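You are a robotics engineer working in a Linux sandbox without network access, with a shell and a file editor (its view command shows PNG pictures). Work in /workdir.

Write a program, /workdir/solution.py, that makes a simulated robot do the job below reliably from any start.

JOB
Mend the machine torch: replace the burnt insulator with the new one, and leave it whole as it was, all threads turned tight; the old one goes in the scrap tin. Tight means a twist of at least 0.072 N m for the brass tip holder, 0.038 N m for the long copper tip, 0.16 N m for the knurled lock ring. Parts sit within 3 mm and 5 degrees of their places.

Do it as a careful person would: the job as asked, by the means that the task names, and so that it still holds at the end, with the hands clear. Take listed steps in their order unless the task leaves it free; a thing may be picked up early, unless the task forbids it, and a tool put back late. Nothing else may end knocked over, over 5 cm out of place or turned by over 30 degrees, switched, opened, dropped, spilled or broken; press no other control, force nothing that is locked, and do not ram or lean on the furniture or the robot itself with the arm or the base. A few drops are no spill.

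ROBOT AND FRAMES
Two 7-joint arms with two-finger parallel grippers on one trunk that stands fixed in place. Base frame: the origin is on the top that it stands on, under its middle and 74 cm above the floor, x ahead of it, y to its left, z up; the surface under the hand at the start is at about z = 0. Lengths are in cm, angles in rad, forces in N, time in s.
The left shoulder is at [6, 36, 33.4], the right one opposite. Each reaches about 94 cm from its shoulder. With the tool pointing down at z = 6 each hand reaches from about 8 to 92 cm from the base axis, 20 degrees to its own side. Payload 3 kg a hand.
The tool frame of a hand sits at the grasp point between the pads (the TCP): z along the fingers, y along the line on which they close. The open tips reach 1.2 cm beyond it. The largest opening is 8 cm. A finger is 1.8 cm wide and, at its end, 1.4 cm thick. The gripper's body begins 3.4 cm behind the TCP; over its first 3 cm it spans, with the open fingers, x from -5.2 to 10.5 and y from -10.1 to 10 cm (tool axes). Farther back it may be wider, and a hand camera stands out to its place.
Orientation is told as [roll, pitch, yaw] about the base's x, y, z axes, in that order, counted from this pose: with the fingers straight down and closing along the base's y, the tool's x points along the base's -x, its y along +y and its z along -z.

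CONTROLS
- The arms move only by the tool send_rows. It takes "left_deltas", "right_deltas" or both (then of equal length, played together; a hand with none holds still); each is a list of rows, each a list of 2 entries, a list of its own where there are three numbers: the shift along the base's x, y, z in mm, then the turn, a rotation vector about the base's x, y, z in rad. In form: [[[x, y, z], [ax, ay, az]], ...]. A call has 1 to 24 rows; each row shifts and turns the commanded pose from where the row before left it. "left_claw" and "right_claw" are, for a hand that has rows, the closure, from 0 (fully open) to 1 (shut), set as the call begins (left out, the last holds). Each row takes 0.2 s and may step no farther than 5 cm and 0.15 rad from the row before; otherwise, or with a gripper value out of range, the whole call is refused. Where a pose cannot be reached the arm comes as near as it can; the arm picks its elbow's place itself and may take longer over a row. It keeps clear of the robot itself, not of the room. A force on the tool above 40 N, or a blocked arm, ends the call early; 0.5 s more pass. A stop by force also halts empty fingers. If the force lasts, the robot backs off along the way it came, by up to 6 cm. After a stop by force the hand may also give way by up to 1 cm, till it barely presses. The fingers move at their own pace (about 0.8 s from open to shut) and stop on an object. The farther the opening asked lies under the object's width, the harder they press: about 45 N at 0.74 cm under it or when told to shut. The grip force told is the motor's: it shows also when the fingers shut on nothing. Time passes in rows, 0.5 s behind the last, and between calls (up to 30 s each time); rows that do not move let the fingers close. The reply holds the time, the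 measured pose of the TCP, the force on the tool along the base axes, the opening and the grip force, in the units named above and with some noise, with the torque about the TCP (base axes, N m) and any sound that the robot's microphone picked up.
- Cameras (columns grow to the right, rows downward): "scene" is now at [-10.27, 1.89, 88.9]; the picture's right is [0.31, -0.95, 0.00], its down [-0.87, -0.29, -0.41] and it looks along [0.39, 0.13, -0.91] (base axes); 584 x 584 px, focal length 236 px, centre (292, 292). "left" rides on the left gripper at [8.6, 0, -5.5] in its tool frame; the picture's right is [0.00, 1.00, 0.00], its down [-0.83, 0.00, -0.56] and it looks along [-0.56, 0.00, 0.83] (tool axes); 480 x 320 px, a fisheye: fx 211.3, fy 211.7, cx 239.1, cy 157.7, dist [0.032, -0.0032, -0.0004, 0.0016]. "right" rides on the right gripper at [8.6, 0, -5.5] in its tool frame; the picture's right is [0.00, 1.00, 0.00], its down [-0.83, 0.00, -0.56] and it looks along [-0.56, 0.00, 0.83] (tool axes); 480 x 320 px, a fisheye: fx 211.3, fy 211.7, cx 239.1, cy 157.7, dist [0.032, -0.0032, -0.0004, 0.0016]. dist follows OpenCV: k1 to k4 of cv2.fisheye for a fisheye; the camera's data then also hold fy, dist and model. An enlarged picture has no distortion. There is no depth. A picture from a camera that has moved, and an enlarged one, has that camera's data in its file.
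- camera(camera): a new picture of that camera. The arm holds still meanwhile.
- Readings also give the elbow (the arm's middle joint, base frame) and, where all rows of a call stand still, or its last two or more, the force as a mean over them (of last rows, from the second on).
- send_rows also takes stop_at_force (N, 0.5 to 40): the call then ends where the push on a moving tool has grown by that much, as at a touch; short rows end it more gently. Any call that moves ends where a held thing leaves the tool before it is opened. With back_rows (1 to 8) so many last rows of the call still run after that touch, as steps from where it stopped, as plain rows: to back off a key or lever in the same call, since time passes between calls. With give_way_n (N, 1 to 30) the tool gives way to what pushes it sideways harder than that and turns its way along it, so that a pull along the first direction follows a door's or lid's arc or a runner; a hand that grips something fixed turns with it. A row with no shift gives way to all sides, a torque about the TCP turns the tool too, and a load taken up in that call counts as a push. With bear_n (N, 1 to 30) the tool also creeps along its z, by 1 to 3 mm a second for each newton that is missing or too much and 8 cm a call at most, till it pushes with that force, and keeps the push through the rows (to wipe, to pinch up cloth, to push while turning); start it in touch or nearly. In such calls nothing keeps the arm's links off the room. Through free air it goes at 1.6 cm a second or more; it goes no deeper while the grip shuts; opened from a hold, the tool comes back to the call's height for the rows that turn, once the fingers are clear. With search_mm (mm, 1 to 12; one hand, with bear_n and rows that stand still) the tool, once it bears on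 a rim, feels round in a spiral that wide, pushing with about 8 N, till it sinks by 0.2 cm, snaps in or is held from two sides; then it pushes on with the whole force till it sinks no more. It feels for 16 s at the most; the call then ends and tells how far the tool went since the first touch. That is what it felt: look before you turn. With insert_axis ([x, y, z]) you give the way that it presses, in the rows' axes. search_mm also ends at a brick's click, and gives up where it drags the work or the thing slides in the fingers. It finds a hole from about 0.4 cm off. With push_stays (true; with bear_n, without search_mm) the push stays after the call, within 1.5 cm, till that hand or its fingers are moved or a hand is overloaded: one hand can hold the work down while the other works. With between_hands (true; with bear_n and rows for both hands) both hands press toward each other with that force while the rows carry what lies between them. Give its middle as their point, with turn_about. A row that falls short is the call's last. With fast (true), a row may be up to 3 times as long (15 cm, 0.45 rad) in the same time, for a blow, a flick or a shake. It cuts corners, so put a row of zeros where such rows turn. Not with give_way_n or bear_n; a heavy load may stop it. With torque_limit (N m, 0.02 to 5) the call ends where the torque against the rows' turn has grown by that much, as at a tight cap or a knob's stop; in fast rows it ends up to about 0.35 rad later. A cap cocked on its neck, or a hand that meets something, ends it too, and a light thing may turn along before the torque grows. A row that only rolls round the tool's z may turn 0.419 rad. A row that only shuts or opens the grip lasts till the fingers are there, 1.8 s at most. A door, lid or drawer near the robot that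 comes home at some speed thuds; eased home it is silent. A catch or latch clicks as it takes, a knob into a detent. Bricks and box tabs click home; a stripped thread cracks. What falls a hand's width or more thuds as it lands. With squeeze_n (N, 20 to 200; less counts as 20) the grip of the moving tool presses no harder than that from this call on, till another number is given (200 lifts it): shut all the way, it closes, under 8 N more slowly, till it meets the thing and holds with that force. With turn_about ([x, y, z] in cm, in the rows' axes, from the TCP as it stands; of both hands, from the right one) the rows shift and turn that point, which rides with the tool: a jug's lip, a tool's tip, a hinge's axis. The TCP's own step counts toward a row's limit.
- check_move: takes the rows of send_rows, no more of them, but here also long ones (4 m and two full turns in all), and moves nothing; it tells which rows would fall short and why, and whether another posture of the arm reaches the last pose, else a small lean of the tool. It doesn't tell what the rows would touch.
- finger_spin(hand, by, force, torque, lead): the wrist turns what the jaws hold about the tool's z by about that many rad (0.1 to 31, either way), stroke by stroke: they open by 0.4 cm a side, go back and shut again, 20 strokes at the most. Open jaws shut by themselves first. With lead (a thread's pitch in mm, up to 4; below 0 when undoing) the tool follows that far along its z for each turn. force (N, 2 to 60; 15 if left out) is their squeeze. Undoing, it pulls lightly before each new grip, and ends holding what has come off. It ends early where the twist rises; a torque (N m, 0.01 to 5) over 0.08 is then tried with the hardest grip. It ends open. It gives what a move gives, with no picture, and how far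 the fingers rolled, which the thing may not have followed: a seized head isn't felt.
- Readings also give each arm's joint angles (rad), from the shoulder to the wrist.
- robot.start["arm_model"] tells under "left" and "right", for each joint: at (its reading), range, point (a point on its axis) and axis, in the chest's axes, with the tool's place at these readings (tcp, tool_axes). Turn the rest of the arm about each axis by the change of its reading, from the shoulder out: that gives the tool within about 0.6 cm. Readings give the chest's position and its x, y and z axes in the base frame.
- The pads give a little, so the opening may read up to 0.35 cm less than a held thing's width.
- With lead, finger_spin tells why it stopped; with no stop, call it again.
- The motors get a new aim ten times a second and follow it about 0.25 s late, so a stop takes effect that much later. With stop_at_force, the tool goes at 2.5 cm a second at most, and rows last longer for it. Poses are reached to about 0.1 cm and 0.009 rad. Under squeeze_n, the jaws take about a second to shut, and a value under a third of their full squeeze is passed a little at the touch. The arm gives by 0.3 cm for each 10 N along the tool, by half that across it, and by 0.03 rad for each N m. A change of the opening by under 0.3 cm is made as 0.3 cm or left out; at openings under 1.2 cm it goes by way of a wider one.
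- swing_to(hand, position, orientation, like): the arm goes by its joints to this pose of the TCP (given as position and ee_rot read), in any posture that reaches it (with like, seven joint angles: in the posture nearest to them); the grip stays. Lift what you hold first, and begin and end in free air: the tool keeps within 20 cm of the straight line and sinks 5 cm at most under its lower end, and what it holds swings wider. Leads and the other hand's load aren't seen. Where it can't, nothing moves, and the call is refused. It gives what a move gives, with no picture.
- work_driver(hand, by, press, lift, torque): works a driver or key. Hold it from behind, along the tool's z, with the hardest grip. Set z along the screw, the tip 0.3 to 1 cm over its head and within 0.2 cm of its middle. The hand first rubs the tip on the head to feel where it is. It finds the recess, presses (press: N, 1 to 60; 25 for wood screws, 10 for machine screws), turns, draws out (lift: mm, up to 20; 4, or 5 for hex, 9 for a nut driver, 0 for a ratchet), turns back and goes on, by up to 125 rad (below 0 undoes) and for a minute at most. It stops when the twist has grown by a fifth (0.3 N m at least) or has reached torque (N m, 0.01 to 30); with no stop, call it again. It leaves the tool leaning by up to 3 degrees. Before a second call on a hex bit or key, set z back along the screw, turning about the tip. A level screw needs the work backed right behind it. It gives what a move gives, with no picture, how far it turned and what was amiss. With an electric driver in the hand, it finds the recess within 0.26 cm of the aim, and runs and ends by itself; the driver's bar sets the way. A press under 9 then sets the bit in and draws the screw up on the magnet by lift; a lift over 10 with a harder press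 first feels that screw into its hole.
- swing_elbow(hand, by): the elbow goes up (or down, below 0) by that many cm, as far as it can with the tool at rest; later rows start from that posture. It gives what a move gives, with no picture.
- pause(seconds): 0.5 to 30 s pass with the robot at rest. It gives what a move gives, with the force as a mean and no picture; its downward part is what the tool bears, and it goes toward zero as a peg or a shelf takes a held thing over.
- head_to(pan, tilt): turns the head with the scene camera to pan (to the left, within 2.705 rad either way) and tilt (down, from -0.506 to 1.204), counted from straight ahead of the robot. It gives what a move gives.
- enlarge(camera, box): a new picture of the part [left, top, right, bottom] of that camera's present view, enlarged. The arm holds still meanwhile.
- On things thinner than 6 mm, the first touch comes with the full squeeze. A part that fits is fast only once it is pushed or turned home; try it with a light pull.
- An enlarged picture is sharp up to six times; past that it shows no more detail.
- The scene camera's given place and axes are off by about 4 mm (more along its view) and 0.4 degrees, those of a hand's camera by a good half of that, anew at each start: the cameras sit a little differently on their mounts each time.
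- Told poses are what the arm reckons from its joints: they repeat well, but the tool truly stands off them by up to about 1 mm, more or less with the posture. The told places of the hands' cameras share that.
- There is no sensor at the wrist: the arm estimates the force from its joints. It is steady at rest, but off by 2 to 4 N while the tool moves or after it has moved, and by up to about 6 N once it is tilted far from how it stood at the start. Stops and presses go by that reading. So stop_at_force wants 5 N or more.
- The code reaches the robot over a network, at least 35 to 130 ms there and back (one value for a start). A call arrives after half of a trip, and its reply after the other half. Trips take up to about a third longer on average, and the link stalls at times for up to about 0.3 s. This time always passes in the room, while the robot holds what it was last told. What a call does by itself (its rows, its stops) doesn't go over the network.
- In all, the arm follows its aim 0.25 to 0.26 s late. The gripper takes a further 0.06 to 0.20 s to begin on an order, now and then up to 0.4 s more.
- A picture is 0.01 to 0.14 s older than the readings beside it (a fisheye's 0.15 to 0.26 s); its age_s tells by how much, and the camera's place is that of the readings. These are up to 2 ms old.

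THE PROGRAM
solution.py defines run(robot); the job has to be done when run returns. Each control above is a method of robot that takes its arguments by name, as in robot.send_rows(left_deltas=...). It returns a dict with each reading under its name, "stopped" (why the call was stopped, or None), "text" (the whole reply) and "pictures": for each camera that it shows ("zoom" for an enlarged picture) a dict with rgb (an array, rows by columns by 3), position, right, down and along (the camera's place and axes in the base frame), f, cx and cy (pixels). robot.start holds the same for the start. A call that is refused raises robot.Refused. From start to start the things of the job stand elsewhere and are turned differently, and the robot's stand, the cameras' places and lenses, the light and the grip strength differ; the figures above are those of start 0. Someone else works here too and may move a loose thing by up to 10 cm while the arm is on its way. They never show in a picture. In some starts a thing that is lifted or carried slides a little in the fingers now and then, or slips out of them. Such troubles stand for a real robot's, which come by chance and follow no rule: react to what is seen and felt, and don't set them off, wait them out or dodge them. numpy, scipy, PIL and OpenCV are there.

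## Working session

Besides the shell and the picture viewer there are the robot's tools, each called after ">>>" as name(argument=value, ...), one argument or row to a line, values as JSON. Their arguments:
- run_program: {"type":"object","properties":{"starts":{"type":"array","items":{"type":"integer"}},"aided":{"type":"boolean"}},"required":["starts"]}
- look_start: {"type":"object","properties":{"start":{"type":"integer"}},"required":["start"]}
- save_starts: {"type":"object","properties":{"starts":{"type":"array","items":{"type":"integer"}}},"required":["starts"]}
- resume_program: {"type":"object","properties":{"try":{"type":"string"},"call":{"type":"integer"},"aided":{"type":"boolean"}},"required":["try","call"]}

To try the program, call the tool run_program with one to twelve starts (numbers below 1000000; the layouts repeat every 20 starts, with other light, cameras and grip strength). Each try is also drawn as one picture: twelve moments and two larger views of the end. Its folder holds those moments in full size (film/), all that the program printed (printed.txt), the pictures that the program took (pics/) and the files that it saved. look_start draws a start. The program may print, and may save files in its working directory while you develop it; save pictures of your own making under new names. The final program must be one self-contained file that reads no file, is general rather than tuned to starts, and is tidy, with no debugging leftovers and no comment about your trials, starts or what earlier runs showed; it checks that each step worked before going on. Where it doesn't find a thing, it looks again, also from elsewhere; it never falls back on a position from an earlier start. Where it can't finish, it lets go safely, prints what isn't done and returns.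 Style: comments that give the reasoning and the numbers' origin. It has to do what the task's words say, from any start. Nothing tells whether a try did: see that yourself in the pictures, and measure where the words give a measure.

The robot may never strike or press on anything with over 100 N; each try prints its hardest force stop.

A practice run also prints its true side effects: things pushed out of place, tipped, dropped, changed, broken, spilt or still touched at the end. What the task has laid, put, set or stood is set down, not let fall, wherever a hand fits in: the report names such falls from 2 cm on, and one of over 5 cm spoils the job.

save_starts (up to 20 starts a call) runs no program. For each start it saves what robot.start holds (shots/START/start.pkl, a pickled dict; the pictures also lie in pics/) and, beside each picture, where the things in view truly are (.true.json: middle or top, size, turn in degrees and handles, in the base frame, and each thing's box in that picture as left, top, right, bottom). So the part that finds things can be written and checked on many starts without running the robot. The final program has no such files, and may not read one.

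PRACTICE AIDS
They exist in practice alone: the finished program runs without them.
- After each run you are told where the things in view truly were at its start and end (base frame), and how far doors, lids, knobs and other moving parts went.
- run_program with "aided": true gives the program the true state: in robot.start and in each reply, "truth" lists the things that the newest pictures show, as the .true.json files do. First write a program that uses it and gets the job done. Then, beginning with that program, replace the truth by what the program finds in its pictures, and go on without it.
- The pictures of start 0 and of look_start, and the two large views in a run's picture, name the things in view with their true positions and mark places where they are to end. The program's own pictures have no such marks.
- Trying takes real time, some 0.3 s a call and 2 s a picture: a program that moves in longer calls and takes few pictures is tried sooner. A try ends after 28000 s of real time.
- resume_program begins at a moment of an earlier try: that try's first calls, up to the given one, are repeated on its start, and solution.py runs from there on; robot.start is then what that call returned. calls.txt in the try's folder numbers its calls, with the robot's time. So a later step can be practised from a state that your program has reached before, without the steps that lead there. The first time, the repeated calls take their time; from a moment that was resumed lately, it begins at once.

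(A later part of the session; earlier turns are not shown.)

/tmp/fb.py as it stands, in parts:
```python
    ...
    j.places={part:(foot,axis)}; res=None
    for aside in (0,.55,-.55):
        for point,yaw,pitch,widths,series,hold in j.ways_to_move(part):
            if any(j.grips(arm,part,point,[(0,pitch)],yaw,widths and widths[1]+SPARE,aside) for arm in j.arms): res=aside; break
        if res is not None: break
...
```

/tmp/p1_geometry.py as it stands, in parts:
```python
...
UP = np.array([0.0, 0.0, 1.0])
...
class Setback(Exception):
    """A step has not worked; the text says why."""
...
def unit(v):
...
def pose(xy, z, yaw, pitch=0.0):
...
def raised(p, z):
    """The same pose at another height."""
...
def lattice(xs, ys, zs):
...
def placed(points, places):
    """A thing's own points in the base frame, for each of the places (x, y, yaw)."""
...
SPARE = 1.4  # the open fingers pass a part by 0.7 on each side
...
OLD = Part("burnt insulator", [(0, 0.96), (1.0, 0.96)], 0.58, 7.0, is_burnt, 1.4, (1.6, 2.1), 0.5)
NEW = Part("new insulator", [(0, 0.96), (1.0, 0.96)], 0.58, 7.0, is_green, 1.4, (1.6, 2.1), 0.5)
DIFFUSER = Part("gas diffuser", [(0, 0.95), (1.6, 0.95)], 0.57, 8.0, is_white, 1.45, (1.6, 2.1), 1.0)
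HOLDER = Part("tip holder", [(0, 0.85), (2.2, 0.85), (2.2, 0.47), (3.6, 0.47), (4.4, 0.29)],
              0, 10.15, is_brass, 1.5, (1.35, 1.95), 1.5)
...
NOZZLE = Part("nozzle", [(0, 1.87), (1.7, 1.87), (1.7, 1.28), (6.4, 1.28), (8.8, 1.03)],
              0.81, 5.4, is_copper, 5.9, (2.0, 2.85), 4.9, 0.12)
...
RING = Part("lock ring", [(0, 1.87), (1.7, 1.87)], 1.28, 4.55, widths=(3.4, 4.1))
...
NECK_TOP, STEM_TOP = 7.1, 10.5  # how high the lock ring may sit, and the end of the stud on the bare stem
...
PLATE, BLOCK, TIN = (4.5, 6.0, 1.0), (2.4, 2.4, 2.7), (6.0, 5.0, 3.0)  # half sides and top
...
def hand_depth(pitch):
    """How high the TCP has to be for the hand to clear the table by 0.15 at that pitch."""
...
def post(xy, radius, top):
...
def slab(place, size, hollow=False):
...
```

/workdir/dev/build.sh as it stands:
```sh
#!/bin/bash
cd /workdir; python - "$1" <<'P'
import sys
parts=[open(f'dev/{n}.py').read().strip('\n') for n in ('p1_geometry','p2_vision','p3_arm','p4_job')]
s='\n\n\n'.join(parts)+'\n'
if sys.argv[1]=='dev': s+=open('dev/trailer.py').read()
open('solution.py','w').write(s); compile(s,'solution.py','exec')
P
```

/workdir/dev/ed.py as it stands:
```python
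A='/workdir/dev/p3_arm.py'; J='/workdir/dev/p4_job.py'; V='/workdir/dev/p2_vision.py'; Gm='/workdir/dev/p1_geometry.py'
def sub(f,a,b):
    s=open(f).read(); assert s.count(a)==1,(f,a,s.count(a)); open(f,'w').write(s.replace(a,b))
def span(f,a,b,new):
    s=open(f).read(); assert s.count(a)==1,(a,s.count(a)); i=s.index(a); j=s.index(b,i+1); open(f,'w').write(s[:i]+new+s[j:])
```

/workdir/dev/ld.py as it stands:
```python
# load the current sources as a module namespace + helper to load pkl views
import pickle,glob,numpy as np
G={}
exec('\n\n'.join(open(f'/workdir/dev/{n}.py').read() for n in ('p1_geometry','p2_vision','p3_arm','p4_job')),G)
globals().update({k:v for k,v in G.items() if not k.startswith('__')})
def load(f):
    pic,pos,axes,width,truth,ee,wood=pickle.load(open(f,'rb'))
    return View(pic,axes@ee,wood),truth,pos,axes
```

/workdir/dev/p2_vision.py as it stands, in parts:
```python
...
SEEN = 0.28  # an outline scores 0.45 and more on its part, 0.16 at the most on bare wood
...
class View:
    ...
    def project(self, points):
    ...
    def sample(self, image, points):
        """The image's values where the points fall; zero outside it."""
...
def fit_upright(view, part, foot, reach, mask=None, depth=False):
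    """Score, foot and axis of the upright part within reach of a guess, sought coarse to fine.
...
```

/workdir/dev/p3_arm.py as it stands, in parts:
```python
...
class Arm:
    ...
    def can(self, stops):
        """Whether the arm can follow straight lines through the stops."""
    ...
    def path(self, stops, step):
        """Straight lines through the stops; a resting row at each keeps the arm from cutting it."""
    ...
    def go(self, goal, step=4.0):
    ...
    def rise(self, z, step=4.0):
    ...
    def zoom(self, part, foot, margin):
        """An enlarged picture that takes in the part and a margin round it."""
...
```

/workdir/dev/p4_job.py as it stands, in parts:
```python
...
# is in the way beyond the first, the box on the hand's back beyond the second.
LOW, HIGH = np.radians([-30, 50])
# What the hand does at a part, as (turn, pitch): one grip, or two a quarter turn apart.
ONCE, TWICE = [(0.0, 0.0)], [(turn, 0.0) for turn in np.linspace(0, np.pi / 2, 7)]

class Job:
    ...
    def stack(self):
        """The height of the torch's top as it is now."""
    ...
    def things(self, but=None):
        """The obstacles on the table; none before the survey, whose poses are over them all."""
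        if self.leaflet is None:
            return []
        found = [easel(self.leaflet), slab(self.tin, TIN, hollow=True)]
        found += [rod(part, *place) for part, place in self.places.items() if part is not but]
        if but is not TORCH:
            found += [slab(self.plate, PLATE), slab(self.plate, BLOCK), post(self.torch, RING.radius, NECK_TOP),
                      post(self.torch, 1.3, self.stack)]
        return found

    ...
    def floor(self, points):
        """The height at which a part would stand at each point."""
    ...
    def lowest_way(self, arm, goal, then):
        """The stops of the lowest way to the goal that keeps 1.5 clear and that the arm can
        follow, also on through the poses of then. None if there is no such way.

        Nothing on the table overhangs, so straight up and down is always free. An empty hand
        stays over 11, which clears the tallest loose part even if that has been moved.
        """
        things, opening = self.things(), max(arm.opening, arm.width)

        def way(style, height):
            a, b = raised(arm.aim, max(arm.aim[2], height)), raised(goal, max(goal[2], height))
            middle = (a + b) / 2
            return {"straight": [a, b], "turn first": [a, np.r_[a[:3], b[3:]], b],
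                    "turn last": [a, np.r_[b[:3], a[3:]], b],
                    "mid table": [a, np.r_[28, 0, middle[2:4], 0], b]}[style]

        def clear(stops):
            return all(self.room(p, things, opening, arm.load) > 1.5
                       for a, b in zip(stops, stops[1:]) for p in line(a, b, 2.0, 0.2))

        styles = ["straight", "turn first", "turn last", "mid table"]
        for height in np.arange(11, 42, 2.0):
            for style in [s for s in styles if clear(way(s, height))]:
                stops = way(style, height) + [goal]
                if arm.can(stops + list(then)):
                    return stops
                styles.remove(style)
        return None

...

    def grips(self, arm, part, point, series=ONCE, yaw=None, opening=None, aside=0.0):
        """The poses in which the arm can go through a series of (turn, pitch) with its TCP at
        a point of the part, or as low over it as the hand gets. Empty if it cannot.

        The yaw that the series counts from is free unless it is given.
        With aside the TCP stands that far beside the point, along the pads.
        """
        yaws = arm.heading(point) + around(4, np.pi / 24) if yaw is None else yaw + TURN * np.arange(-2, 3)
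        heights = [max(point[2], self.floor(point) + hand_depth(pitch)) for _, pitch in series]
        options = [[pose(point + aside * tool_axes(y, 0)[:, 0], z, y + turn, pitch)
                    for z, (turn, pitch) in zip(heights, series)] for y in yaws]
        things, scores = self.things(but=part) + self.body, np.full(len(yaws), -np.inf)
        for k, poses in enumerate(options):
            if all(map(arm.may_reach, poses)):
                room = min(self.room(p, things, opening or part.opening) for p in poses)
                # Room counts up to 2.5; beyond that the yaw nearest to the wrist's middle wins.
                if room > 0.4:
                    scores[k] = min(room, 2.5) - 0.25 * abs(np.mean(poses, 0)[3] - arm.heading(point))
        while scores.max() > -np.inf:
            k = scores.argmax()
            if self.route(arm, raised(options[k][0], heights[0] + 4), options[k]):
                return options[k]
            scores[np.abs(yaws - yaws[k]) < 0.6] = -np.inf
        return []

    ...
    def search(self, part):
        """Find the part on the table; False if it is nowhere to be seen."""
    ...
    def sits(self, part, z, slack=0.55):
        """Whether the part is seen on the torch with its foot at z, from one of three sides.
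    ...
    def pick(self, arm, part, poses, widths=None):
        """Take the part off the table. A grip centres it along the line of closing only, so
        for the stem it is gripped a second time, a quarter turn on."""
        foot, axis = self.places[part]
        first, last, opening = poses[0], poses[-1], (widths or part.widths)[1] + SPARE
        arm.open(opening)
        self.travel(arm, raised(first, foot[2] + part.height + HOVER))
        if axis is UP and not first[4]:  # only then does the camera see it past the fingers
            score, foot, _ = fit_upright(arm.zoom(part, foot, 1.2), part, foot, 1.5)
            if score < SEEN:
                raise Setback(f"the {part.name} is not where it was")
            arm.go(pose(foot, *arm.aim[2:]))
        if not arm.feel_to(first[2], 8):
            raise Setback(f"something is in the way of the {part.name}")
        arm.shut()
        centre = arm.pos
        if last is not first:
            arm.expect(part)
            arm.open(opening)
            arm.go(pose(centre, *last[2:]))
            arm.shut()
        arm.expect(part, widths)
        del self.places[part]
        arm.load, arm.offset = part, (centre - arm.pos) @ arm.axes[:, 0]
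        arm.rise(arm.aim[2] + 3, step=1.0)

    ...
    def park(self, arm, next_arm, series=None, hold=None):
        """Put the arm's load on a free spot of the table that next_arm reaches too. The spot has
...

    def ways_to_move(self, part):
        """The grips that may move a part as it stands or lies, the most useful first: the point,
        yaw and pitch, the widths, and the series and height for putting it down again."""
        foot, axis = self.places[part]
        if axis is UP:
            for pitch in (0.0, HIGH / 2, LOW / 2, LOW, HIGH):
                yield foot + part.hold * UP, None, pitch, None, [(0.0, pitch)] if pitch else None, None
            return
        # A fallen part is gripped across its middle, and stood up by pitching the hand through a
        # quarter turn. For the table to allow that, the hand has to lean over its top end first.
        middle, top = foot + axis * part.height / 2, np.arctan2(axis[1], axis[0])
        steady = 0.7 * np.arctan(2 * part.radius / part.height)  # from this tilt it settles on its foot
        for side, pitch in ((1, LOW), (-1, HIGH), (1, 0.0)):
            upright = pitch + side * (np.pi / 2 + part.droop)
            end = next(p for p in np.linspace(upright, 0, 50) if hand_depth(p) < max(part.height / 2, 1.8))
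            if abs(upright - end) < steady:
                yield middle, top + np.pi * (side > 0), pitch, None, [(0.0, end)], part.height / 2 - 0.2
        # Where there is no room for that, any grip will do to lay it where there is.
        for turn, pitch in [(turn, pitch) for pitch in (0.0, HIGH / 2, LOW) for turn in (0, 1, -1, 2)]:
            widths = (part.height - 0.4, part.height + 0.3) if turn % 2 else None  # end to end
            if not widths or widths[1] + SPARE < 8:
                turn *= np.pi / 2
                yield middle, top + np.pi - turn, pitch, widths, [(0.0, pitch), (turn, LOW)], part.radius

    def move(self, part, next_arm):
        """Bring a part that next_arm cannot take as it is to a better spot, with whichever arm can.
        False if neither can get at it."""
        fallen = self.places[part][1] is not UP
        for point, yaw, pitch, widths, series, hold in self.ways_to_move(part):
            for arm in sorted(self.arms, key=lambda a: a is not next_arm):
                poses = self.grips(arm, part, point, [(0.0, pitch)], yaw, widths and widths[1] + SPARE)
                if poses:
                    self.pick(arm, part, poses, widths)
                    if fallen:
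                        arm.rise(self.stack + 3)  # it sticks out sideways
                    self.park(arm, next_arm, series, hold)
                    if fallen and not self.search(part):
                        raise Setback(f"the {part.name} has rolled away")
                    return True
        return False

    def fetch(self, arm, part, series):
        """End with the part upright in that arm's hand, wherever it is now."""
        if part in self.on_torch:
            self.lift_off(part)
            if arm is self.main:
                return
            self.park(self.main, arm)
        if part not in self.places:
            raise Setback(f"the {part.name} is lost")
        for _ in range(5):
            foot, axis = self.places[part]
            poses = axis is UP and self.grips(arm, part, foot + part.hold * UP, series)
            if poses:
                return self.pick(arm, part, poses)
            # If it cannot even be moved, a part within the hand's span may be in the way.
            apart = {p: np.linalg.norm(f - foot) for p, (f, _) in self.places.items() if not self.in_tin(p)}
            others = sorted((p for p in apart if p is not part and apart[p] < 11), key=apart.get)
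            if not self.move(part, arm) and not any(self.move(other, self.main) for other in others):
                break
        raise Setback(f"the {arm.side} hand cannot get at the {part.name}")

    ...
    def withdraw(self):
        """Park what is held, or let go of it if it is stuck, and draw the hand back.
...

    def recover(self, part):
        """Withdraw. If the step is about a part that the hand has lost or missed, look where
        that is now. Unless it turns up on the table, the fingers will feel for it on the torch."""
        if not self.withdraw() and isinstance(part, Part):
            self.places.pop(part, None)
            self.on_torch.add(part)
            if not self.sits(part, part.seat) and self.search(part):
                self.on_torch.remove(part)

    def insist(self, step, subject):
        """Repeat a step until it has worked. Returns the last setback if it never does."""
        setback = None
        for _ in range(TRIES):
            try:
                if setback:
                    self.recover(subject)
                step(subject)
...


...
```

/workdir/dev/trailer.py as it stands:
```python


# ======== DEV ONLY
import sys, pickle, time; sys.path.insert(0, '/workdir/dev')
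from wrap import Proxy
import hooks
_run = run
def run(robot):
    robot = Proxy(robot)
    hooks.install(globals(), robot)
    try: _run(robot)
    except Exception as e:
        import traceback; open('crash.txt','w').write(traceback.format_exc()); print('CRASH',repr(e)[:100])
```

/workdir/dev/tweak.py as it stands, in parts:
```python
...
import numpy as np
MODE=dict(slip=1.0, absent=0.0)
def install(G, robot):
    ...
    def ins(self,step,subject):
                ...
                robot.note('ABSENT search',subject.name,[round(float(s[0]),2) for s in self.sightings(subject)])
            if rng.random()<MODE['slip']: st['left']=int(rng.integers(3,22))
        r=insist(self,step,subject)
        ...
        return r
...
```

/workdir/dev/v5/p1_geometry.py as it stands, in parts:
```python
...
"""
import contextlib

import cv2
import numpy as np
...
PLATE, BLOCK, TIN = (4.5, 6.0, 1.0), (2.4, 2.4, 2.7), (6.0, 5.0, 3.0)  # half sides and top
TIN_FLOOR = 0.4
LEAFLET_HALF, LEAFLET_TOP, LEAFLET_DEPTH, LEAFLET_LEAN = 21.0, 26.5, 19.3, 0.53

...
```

```bash
cd /workdir && python - <<'P'
import sys; sys.path.insert(0,'dev')
from ed import *
span(J,'    def ways_to_move(self, part):','    def fetch(self','''    def ways_to_move(self, part):
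        """The grips that may move a part as it stands or lies, the most useful first: the point,
        yaw and pitch, the widths, and the series and height for putting it down again."""
        foot, axis = self.places[part]
        if axis is UP:
            for pitch in PITCHES:
                yield foot + part.hold * UP, None, pitch, part.widths, [(0.0, pitch)] if pitch else None, None
            return
        # A fallen part is gripped across its middle, and stood up by pitching the hand through a
        # quarter turn. For the table to allow that, the hand has to lean over its top end first.
        middle, top = foot + axis * part.height / 2, np.arctan2(axis[1], axis[0])
        steady = 0.7 * np.arctan(2 * part.radius / part.height)  # from this tilt it settles on its foot
        for side, pitch in ((1, LOW), (-1, HIGH), (1, 0.0)):
            upright = pitch + side * (np.pi / 2 + part.droop)
            end = next(p for p in np.linspace(upright, 0, 50) if hand_depth(p) < max(part.height / 2, 1.8))
            if abs(upright - end) < steady:
                yield middle, top + np.pi * (side > 0), pitch, part.widths, [(0.0, end)], part.height / 2 - 0.2
        # Where there is no room for that, any grip will do to lay it where there is.
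        # The closing fingers turn a part that they meet askew.
        for turn in sorted(np.arange(-7, 9) * np.pi / 8, key=lambda turn: abs(np.sin(turn))):
            most = part.widths[1] * abs(np.cos(turn)) + (part.height + 0.3) * abs(np.sin(turn))
            for pitch in PITCHES if most + SPARE < 8 else ():
                yield middle, top + np.pi - turn, pitch, (0.6, most), [(0.0, pitch), (turn, LOW)], part.radius

    def move(self, part, next_arm):
        """Bring a part that next_arm cannot take as it is to a better spot, with whichever arm can.
        False if neither can get at it, not even with the pads' edge."""
        fallen = self.places[part][1] is not UP
        arms = sorted(self.arms, key=lambda a: a is not next_arm)
        for aside, way, arm in itertools.product((0.0, 0.6, -0.6), self.ways_to_move(part), arms):
            point, yaw, pitch, widths, series, hold = way
            poses = self.grips(arm, part, point, [(0.0, pitch)], yaw, widths[1] + SPARE, aside)
            if poses:
                self.pick(arm, part, poses, widths)
                if fallen:
                    arm.rise(self.stack + 3)  # it sticks out sideways
                self.park(arm, next_arm, series, hold)
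                if fallen and not self.search(part):
                    raise Setback(f"the {part.name} has rolled away")
                return True
        return False

''')
sub(J,'''LOW, HIGH = np.radians([-30, 50])
''','''LOW, HIGH = np.radians([-30, 50])
PITCHES = np.radians([0, 20, -15, 35, -30, 50])
''')
sub(J,"if room > 0.4:","if room > 0.25:")
sub(J,'''            found += [slab(self.plate, PLATE), slab(self.plate, BLOCK), post(self.torch, RING.radius, NECK_TOP),
                      post(self.torch, 1.3, self.stack)]
''','''            found += [slab(self.plate, PLATE), slab(self.plate, BLOCK), *(post(self.torch, *size) for size in NECK)]
            found += [post(self.torch, 1.3 if NOZZLE in self.on_torch else 1.0, self.stack)]
''')
sub(Gm,"import contextlib\n","import contextlib\nimport itertools\n")
P
grep -n "NECK_TOP\|STEM_TOP" dev/p?_*.py; ls runs/036_start41/v*.pkl | sed -n '60,64p'; grep -n 'level' runs/036_start43/log.txt | head -3
```

```text
dev/p1_geometry.py:196:NECK_TOP, STEM_TOP = 7.1, 10.5  # how high the lock ring may sit, and the end of the stud on the bare stem
dev/p4_job.py:30:        return max([STEM_TOP] + [part.seat + part.height for part in self.on_torch])
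runs/036_start41/v408.pkl
runs/036_start41/v409.pkl
runs/036_start41/v410.pkl
runs/036_start41/v411.pkl
runs/036_start41/v416.pkl
176:# level nozzle [32.05,-11.98] -> (4.49,0.06)
180:# level nozzle [32.05,-11.98] -> (4.61,0.08)
184:# level nozzle [32.05,-11.98] -> (4.64,0.12)
```

```bash
cd /workdir && n=$(grep -B1 '# level burnt' runs/036_start43/log.txt | grep enlarg | tail -3 | cut -d' ' -f1 | tr '\n' ' '); echo $n; fs=""; for k in $n; do fs="$fs runs/036_start43/v$k.pkl"; done; python dev/pk.py /tmp/m.png 3 360 $fs
```

```text
539 542 545
```

View /tmp/m.png

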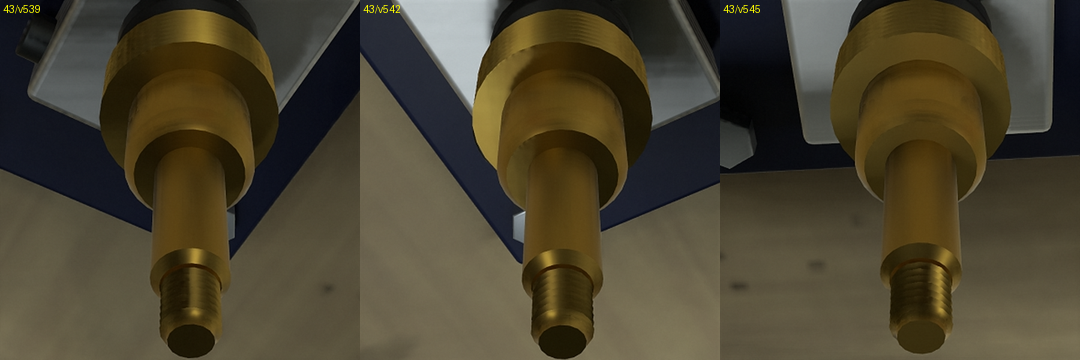

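```bash
cd /workdir && python - <<'P'
import sys; sys.path.insert(0,'dev')
from ed import *
sub(J,'''            found += [slab(self.plate, PLATE), slab(self.plate, BLOCK), *(post(self.torch, *size) for size in NECK)]
            found += [post(self.torch, 1.3 if NOZZLE in self.on_torch else 1.0, self.stack)]
''','''            found += [slab(self.plate, PLATE), slab(self.plate, BLOCK), post(self.torch, RING.radius, NECK_TOP),
                      post(self.torch, 1.3, self.stack)]
''')
P
sed -i 's/(0,.55,-.55)/(0,.6,-.6)/; s/widths and widths\[1\]+SPARE/widths[1]+SPARE/' /tmp/fb.py; time python /tmp/fb.py 120
```

```text
new i up [-0.8  3.8] [0. 0.] 1.0 tin 9.2 leaf 13.4
gas d up [2.2 7.8] [0. 0.] 0.0 tin 1.2 leaf 16.5
tip h up [5.4 0.6] [0. 0.] 0.0 tin 20.6 leaf 6.9
new i up [-0.8  4.7] [0. 0.] 1.0 tin 12.6 leaf 6.8
new i lying [-0.   3.9] [-0.5  0.9] 1.0 tin 13.4 leaf 12.7
gas d lying [2.6 4.2] [0.1 1. ] 1.0 tin 13.8 leaf 16.0
new i lying [0.3 4.1] [-0.9  0.4] 1.0 tin 9.3 leaf 12.4
new i lying [3.  5.9] [-0.1  1. ] 1.0 tin 11.1 leaf 3.3
new i lying [-0.7 -4.8] [0.9 0.5] 1.0 tin 12.5 leaf 17.4
new i lying [0.3 5.5] [-0.5 -0.9] 1.0 tin 11.8 leaf 12.6
gas d up [ 3.4 -0. ] [0. 0.] 1.0 tin 18.7 leaf 6.1
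new i up [-4.  1.] [0. 0.] 1.0 tin 10.8 leaf 16.1
new i up [ 3.4 -1.7] [0. 0.] 1.0 tin 18.6 leaf 8.8
new i up [-3.8  0.3] [0. 0.] 1.0 tin 11.4 leaf 15.8
gas d lying [-2.8  7.4] [-0.9 -0.4] 0.0 tin 4.1 leaf 20.8
new i lying [4.1 2.1] [-0.7  0.8] 1.0 tin 9.3 leaf 15.1
gas d lying [-2.4 -5.3] [-1.   0.1] 1.0 tin 24.3 leaf 19.6
new i up [-2.3 -4.9] [0. 0.] 1.0 tin 16.9 leaf 14.2
new i up [-3.5  3.2] [0. 0.] 1.0 tin 15.7 leaf 9.4
new i up [0.6 3.4] [0. 0.] 1.0 tin 12.1 leaf 5.9
new i lying [ 0.  -4.7] [-0.1  1. ] 1.0 tin 12.8 leaf 16.9
new i up [0.7 5.2] [0. 0.] 1.0 tin 8.4 leaf 12.1
new i lying [-0.6 -4.8] [-0.4 -0.9] 1.0 tin 18.5 leaf 8.9
Counter({(False, 0): 54, (True, 0): 34, (False, None): 12, (True, None): 11, (True, 0.6): 4, (False, 0.6): 2, (False, -0.6): 2, (True, -0.6): 1})
real	0m27.955s
user	0m27.841s
sys	0m0.147s
```

```bash
cd /workdir && cat > /tmp/bolt.py <<'P'
import sys; sys.path.insert(0,'/workdir/dev')
from ld import *
from PIL import Image
fs=[f for f in sorted(glob.glob('/workdir/runs/036_start43/v*.pkl'))]
ims=[]
for f in fs[60:]:
    v,t,pos,axes=load(f)
    if v.lens is None and pos[2]>30 and 900<v.focal[0] and np.linalg.norm(v.project(np.array([32,-12,0.]))-v.middle)<40:
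        for z in (1.0,1.6):
            P=np.stack(np.meshgrid(np.arange(-7,7,.04)+32,np.arange(-7,7,.04)-12,[z],indexing='ij'),-1)[:,:,0]
            im=v.sample(v.rgb,P).astype(np.uint8).copy(); im[::25,::2]=255; im[::2,::25]=255; ims.append(im)
        print(f,v.eye)
        if len(ims)>=4: break
Image.fromarray(np.hstack(ims)).save('/tmp/m.png')
P
python /tmp/bolt.py
```

```text
Traceback (most recent call last):
  File "/tmp/bolt.py", line 14, in <module>
    Image.fromarray(np.hstack(ims)).save('/tmp/m.png')
                    ~~~~~~~~~^^^^^
ValueError: need at least one array to concatenate
```

View /tmp/m.png

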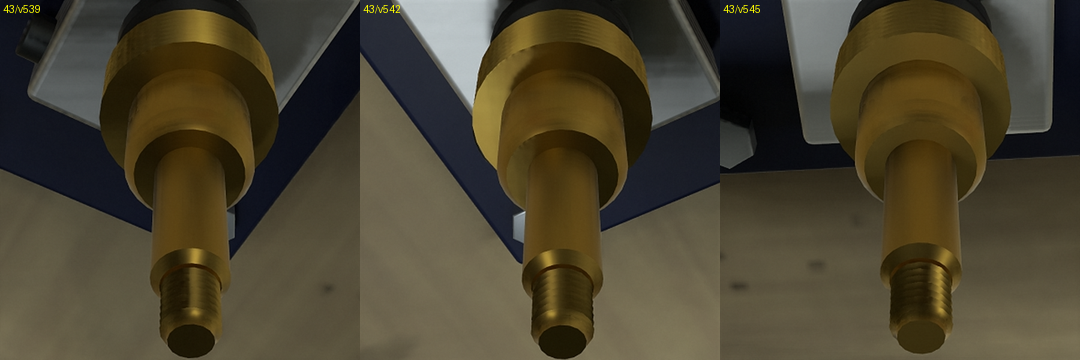

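```bash
cd /workdir && sed -i 's/fs\[60:\]/fs/; s/900<v.focal\[0\] and /v.focal[0]<1300 and /; s/<40:/<60:/' /tmp/bolt.py && python /tmp/bolt.py
```

```text
Traceback (most recent call last):
  File "/tmp/bolt.py", line 14, in <module>
    Image.fromarray(np.hstack(ims)).save('/tmp/m.png')
                    ~~~~~~~~~^^^^^
ValueError: need at least one array to concatenate
```

```bash
cd /workdir && cat > /tmp/bolt.py <<'P'
import sys; sys.path.insert(0,'/workdir/dev')
from ld import *
from PIL import Image
ims=[]
for f in sorted(glob.glob('/workdir/runs/036_start43/v*.pkl'))[8:]:
    v,t,pos,axes=load(f); size=np.array(v.rgb.shape[1::-1])
    uv=v.project(lattice([27.5,36.5],[-18,-6],[1]))
    if v.lens is None and pos[2]>30 and (uv>0).all() and (uv<size).all():
        P=np.stack(np.meshgrid(np.arange(-7,7,.04)+32,np.arange(-7,7,.04)-12,[1.0],indexing='ij'),-1)[:,:,0]
        im=v.sample(v.rgb,P).astype(np.uint8).copy(); im[::25,::3]=255; im[::3,::25]=255; ims.append(im)
        print(f,v.eye.round())
        if len(ims)>=3: break
if ims: Image.fromarray(np.hstack(ims)).save('/tmp/m2.png')
P
python /tmp/bolt.py
```

```text
/workdir/runs/036_start43/v148.pkl [16. -4. 41.]
/workdir/runs/036_start43/v149.pkl [16. -4. 41.]
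/workdir/runs/036_start43/v221.pkl [16. -4. 41.]
```

View /tmp/m2.png

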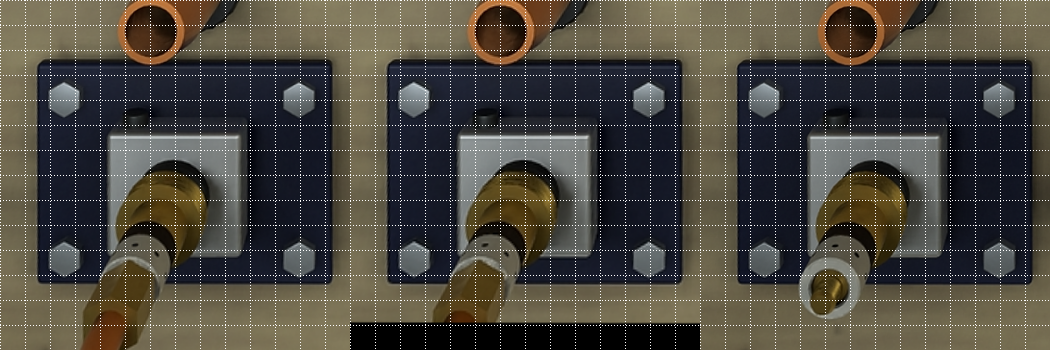

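```bash
cd /workdir && python - <<'P'
import sys; sys.path.insert(0,'dev')
from ed import *
sub(J,'''            found += [slab(self.plate, PLATE), slab(self.plate, BLOCK), post(self.torch, RING.radius, NECK_TOP),
                      post(self.torch, 1.3, self.stack)]
''','''            # The plate counts 0.2 lower: the fingers may come as near to its top as to the table.
            found += [slab(self.plate, np.subtract(PLATE, 0.2 * UP)), slab(self.plate, BLOCK),
                      post(self.torch, RING.radius, NECK_TOP), post(self.torch, 1.3, self.stack)]
            found += [post(xy, 0.7, top) for *xy, top in placed(BOLTS, self.plate)]
''')
sub(Gm,"TIN_FLOOR = 0.4\n","BOLTS = lattice([-3.2, 3.2], [-4.7, 4.7], [1.6])  # the tops of those in the plate\nTIN_FLOOR = 0.4\n")
span(J,'        def way(style, height):','        def clear(stops):','''        def way(style, height):
            a, b = raised(arm.aim, max(arm.aim[2], height)), raised(goal, max(goal[2], height))
            middle = (a + b) / 2
            return {"straight": [a, b], "turn first": [a, np.r_[a[:3], b[3:]], b],
                    "turn last": [a, np.r_[b[:3], a[3:]], b],
                    "mid table": [a, np.r_[28, 0, middle[2:4], 0], b],
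                    "far out": [a, np.r_[arm.base + 55 * unit(middle[:2] - arm.base), middle[2:4], 0], b]}[style]

''')
sub(J,'"turn last", "mid table"]','"turn last", "mid table", "far out"]')
span(J,'    def recover(self, part):','    def insist(self','''    def recover(self, subject):
        """Withdraw. If the step is about a part, look for what the hand has lost or missed.
        Unless that turns up on the table, the fingers will feel for it on the torch."""
        parked = self.withdraw()
        if not isinstance(subject, Part):
            return
        if not parked:
            self.places.pop(subject, None)
            self.on_torch.discard(subject)
        for part in (OLD, NEW, DIFFUSER, HOLDER, NOZZLE):
            if part not in self.places and part not in self.on_torch:
                self.on_torch.add(part)
                if not self.sits(part, part.seat) and self.search(part):
                    self.on_torch.remove(part)

''')
sub(J,'''            score, foot, _ = fit_upright(arm.zoom(part, foot, 1.2), part, foot, 1.5)
            if score < SEEN:
                raise Setback(f"the {part.name} is not where it was")
            arm.go(pose(foot, *arm.aim[2:]))
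''','''            score, seen, _ = fit_upright(arm.zoom(part, foot, 1.2), part, foot, 1.5)
            if score < SEEN:
                raise Setback(f"the {part.name} is not where it was")
            arm.go(pose((first[:3] + seen - foot), *arm.aim[2:]))
''')
sub(J,"pose((first[:3] + seen - foot), ","pose(first[:3] + seen - foot, ")
P
time python /tmp/fb.py 120
```

```text
new i up [-0.8  3.8] [0. 0.] 1.0 tin 9.2 leaf 13.4
gas d up [2.2 7.8] [0. 0.] 0.0 tin 1.2 leaf 16.5
tip h up [5.4 0.6] [0. 0.] 0.0 tin 20.6 leaf 6.9
new i up [-0.8  4.7] [0. 0.] 1.0 tin 12.6 leaf 6.8
new i lying [-0.   3.9] [-0.5  0.9] 1.0 tin 13.4 leaf 12.7
new i lying [0.3 4.1] [-0.9  0.4] 1.0 tin 9.3 leaf 12.4
tip h up [ 1.  -3.5] [0. 0.] 1.0 tin 21.1 leaf 11.6
gas d up [ 0.5 -5.1] [0. 0.] 1.0 tin 23.8 leaf 8.6
gas d up [ 3.4 -0. ] [0. 0.] 1.0 tin 18.7 leaf 6.1
tip h up [-0.   4.6] [0. 0.] 1.0 tin 8.4 leaf 16.7
tip h up [ 0.2 -4.5] [0. 0.] 1.0 tin 21.4 leaf 12.5
new i up [ 3.4 -1.7] [0. 0.] 1.0 tin 18.6 leaf 8.8
gas d lying [-2.8  7.4] [-0.9 -0.4] 0.0 tin 4.1 leaf 20.8
tip h up [ 1.1 -4.8] [0. 0.] 1.0 tin 14.9 leaf 13.2
tip h up [ 0.7 -4.8] [0. 0.] 1.0 tin 22.0 leaf 12.1
new i up [0.6 3.4] [0. 0.] 1.0 tin 12.1 leaf 5.9
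tip h up [-0.5  4.7] [0. 0.] 1.0 tin 4.7 leaf 14.6
new i lying [ 0.  -4.7] [-0.1  1. ] 1.0 tin 12.8 leaf 16.9
new i up [0.7 5.2] [0. 0.] 1.0 tin 8.4 leaf 12.1
new i lying [-0.6 -4.8] [-0.4 -0.9] 1.0 tin 18.5 leaf 8.9
Counter({(False, 0): 50, (True, 0): 39, (False, None): 15, (True, None): 5, (True, 0.6): 5, (False, 0.6): 3, (False, -0.6): 2, (True, -0.6): 1})
real	0m31.677s
user	0m31.697s
sys	0m0.115s
```

```bash
cd /workdir && python - <<'P'
import sys; sys.path.insert(0,'dev')
from ed import *
sub(Gm,"[-4.7, 4.7], [1.6])","[-4.7, 4.7], [1.4])")
sub(J,'''        False if neither can get at it, not even with the pads' edge."""
''','''        False if neither can get at it, not even with the side or the very tip of the pads."""
''')
sub(J,'''        for aside, way, arm in itertools.product((0.0, 0.6, -0.6), self.ways_to_move(part), arms):
            point, yaw, pitch, widths, series, hold = way
            poses = self.grips(arm, part, point, [(0.0, pitch)], yaw, widths[1] + SPARE, aside)
''','''        for up, aside, way, arm in itertools.product((0, 0.5), (0, 0.6, -0.6), self.ways_to_move(part), arms):
            point, yaw, pitch, widths, series, hold = way
            poses = self.grips(arm, part, point, [(0.0, pitch)], yaw, widths[1] + SPARE, aside, up)
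''')
sub(J,"opening=None, aside=0.0):","opening=None, aside=0.0, up=0.0):")
sub(J,"        With aside the TCP stands that far beside the point, along the pads.\n","        aside and up shift the TCP from there, across the pads and upward.\n")
sub(J,"heights = [max(point[2], self.floor(point) + hand_depth(pitch)) for","heights = [max(point[2], self.floor(point) + hand_depth(pitch)) + up for")
P
sed -i 's/for aside in (0,.6,-.6):/for up,aside in itertools.product((0,.5),(0,.6,-.6)):/; s/SPARE,aside) for/SPARE,aside,up) for/; s/res=aside; break/res=(up,aside); break/' /tmp/fb.py; time python /tmp/fb.py 120
```

```text
gas d up [2.2 7.8] [0. 0.] 0.0 tin 1.2 leaf 16.5
tip h up [5.4 0.6] [0. 0.] 0.0 tin 20.6 leaf 6.9
gas d up [ 3.4 -0. ] [0. 0.] 1.0 tin 18.7 leaf 6.1
new i up [0.6 3.4] [0. 0.] 1.0 tin 12.1 leaf 5.9
Counter({(False, (0, 0)): 52, (True, (0, 0)): 40, (False, (0.5, 0)): 5, (True, (0, 0.6)): 5, (False, None): 4, (False, (0, -0.6)): 4, (False, (0, 0.6)): 3, (True, (0.5, 0.6)): 2, (True, (0.5, -0.6)): 2, (False, (0.5, -0.6)): 1, (False, (0.5, 0.6)): 1, (True, (0.5, 0)): 1})
real	0m39.786s
user	0m39.717s
sys	0m0.096s
```

```bash
cd /workdir
dev/build.sh dev
```

```text
(no output)
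```

>>> run_program(
  starts=[41,43],
  aided=true,
)

```text
start 41: the program ran to its end; ended at 1085 s after 576 calls; force stops 0; side effects: none; picture: runs/037_start41/film.png
truly, at the start (base frame, cm): new insulator middle [40.5, -11.5, 0.5], turned 62.0 degrees; long copper nozzle middle [32.0, -12.0, 9.8], turned -90.0 degrees; long copper tip middle [32.0, -12.0, 12.5], turned -90.0 degrees; knurled lock ring middle [32.0, -12.0, 5.4], turned -90.0 degrees; scrap tin top [44.1, 7.6, 0.4], turned -56.0 degrees; torch leaflet middle [56.8, -24.0, 13.3], turned -96.0 degrees; scrap tin middle [44.1, 7.6, 1.5], turned -56.0 degrees; mug middle [66.0, 36.0, 4.8], turned 50.0 degrees
truly, at the end (base frame, cm): gas diffuser middle [32.0, -12.0, 8.8], turned 178.0 degrees; long copper nozzle middle [32.0, -12.0, 9.8], turned -179.0 degrees; brass tip holder middle [32.0, -12.0, 10.7], turned 137.0 degrees; long copper tip middle [32.0, -12.0, 12.5], turned 137.0 degrees; knurled lock ring middle [32.0, -12.0, 5.4], turned 179.0 degrees; burnt insulator middle [44.0, 7.5, 0.9], turned -29.0 degrees; scrap tin top [44.1, 7.6, 0.4], turned -56.0 degrees; torch leaflet middle [56.8, -24.0, 13.3], turned -96.0 degrees; mug middle [66.0, 36.0, 4.8], turned 50.0 degrees
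The torch is mended and tight, and the burnt insulator is in the tin.

start 43: the program ran to its end; ended at 1319 s after 753 calls; force stops 0; side effects: none; picture: runs/037_start43/film.png
truly, at the start (base frame, cm): new insulator middle [37.3, -1.1, 0.5], turned 19.0 degrees; long copper nozzle middle [32.0, -12.0, 9.8], turned -90.0 degrees; long copper tip middle [32.0, -12.0, 12.5], turned -90.0 degrees; knurled lock ring middle [32.0, -12.0, 5.4], turned -90.0 degrees; scrap tin top [25.8, 12.4, 0.4], turned -96.0 degrees; torch leaflet middle [56.1, -7.7, 13.3], turned -100.0 degrees; mug middle [66.0, 36.0, 4.8], turned 50.0 degrees
truly, at the end (base frame, cm): long copper nozzle middle [32.0, -12.0, 9.8], turned 118.0 degrees; brass tip holder middle [32.0, -12.0, 10.7], turned 154.0 degrees; long copper tip middle [32.0, -12.0, 12.5], turned 154.0 degrees; knurled lock ring middle [32.0, -12.0, 5.4], turned 116.0 degrees; burnt insulator middle [26.1, 12.6, 0.9], turned -146.0 degrees; scrap tin top [25.8, 12.4, 0.4], turned -96.0 degrees; mug middle [66.0, 36.0, 4.8], turned 50.0 degrees
The torch is mended and tight, and the burnt insulator is in the tin.
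```

```bash
cd /workdir && sed -i "s/MODE=dict(slip=1.0/MODE=dict(slip=0.7/; s/rng.integers(3,22)/rng.integers(2,11)/" dev/tweak.py && mkdir -p dev/v7 && cp dev/p?_*.py dev/v7/
```

```text
(no output)
```

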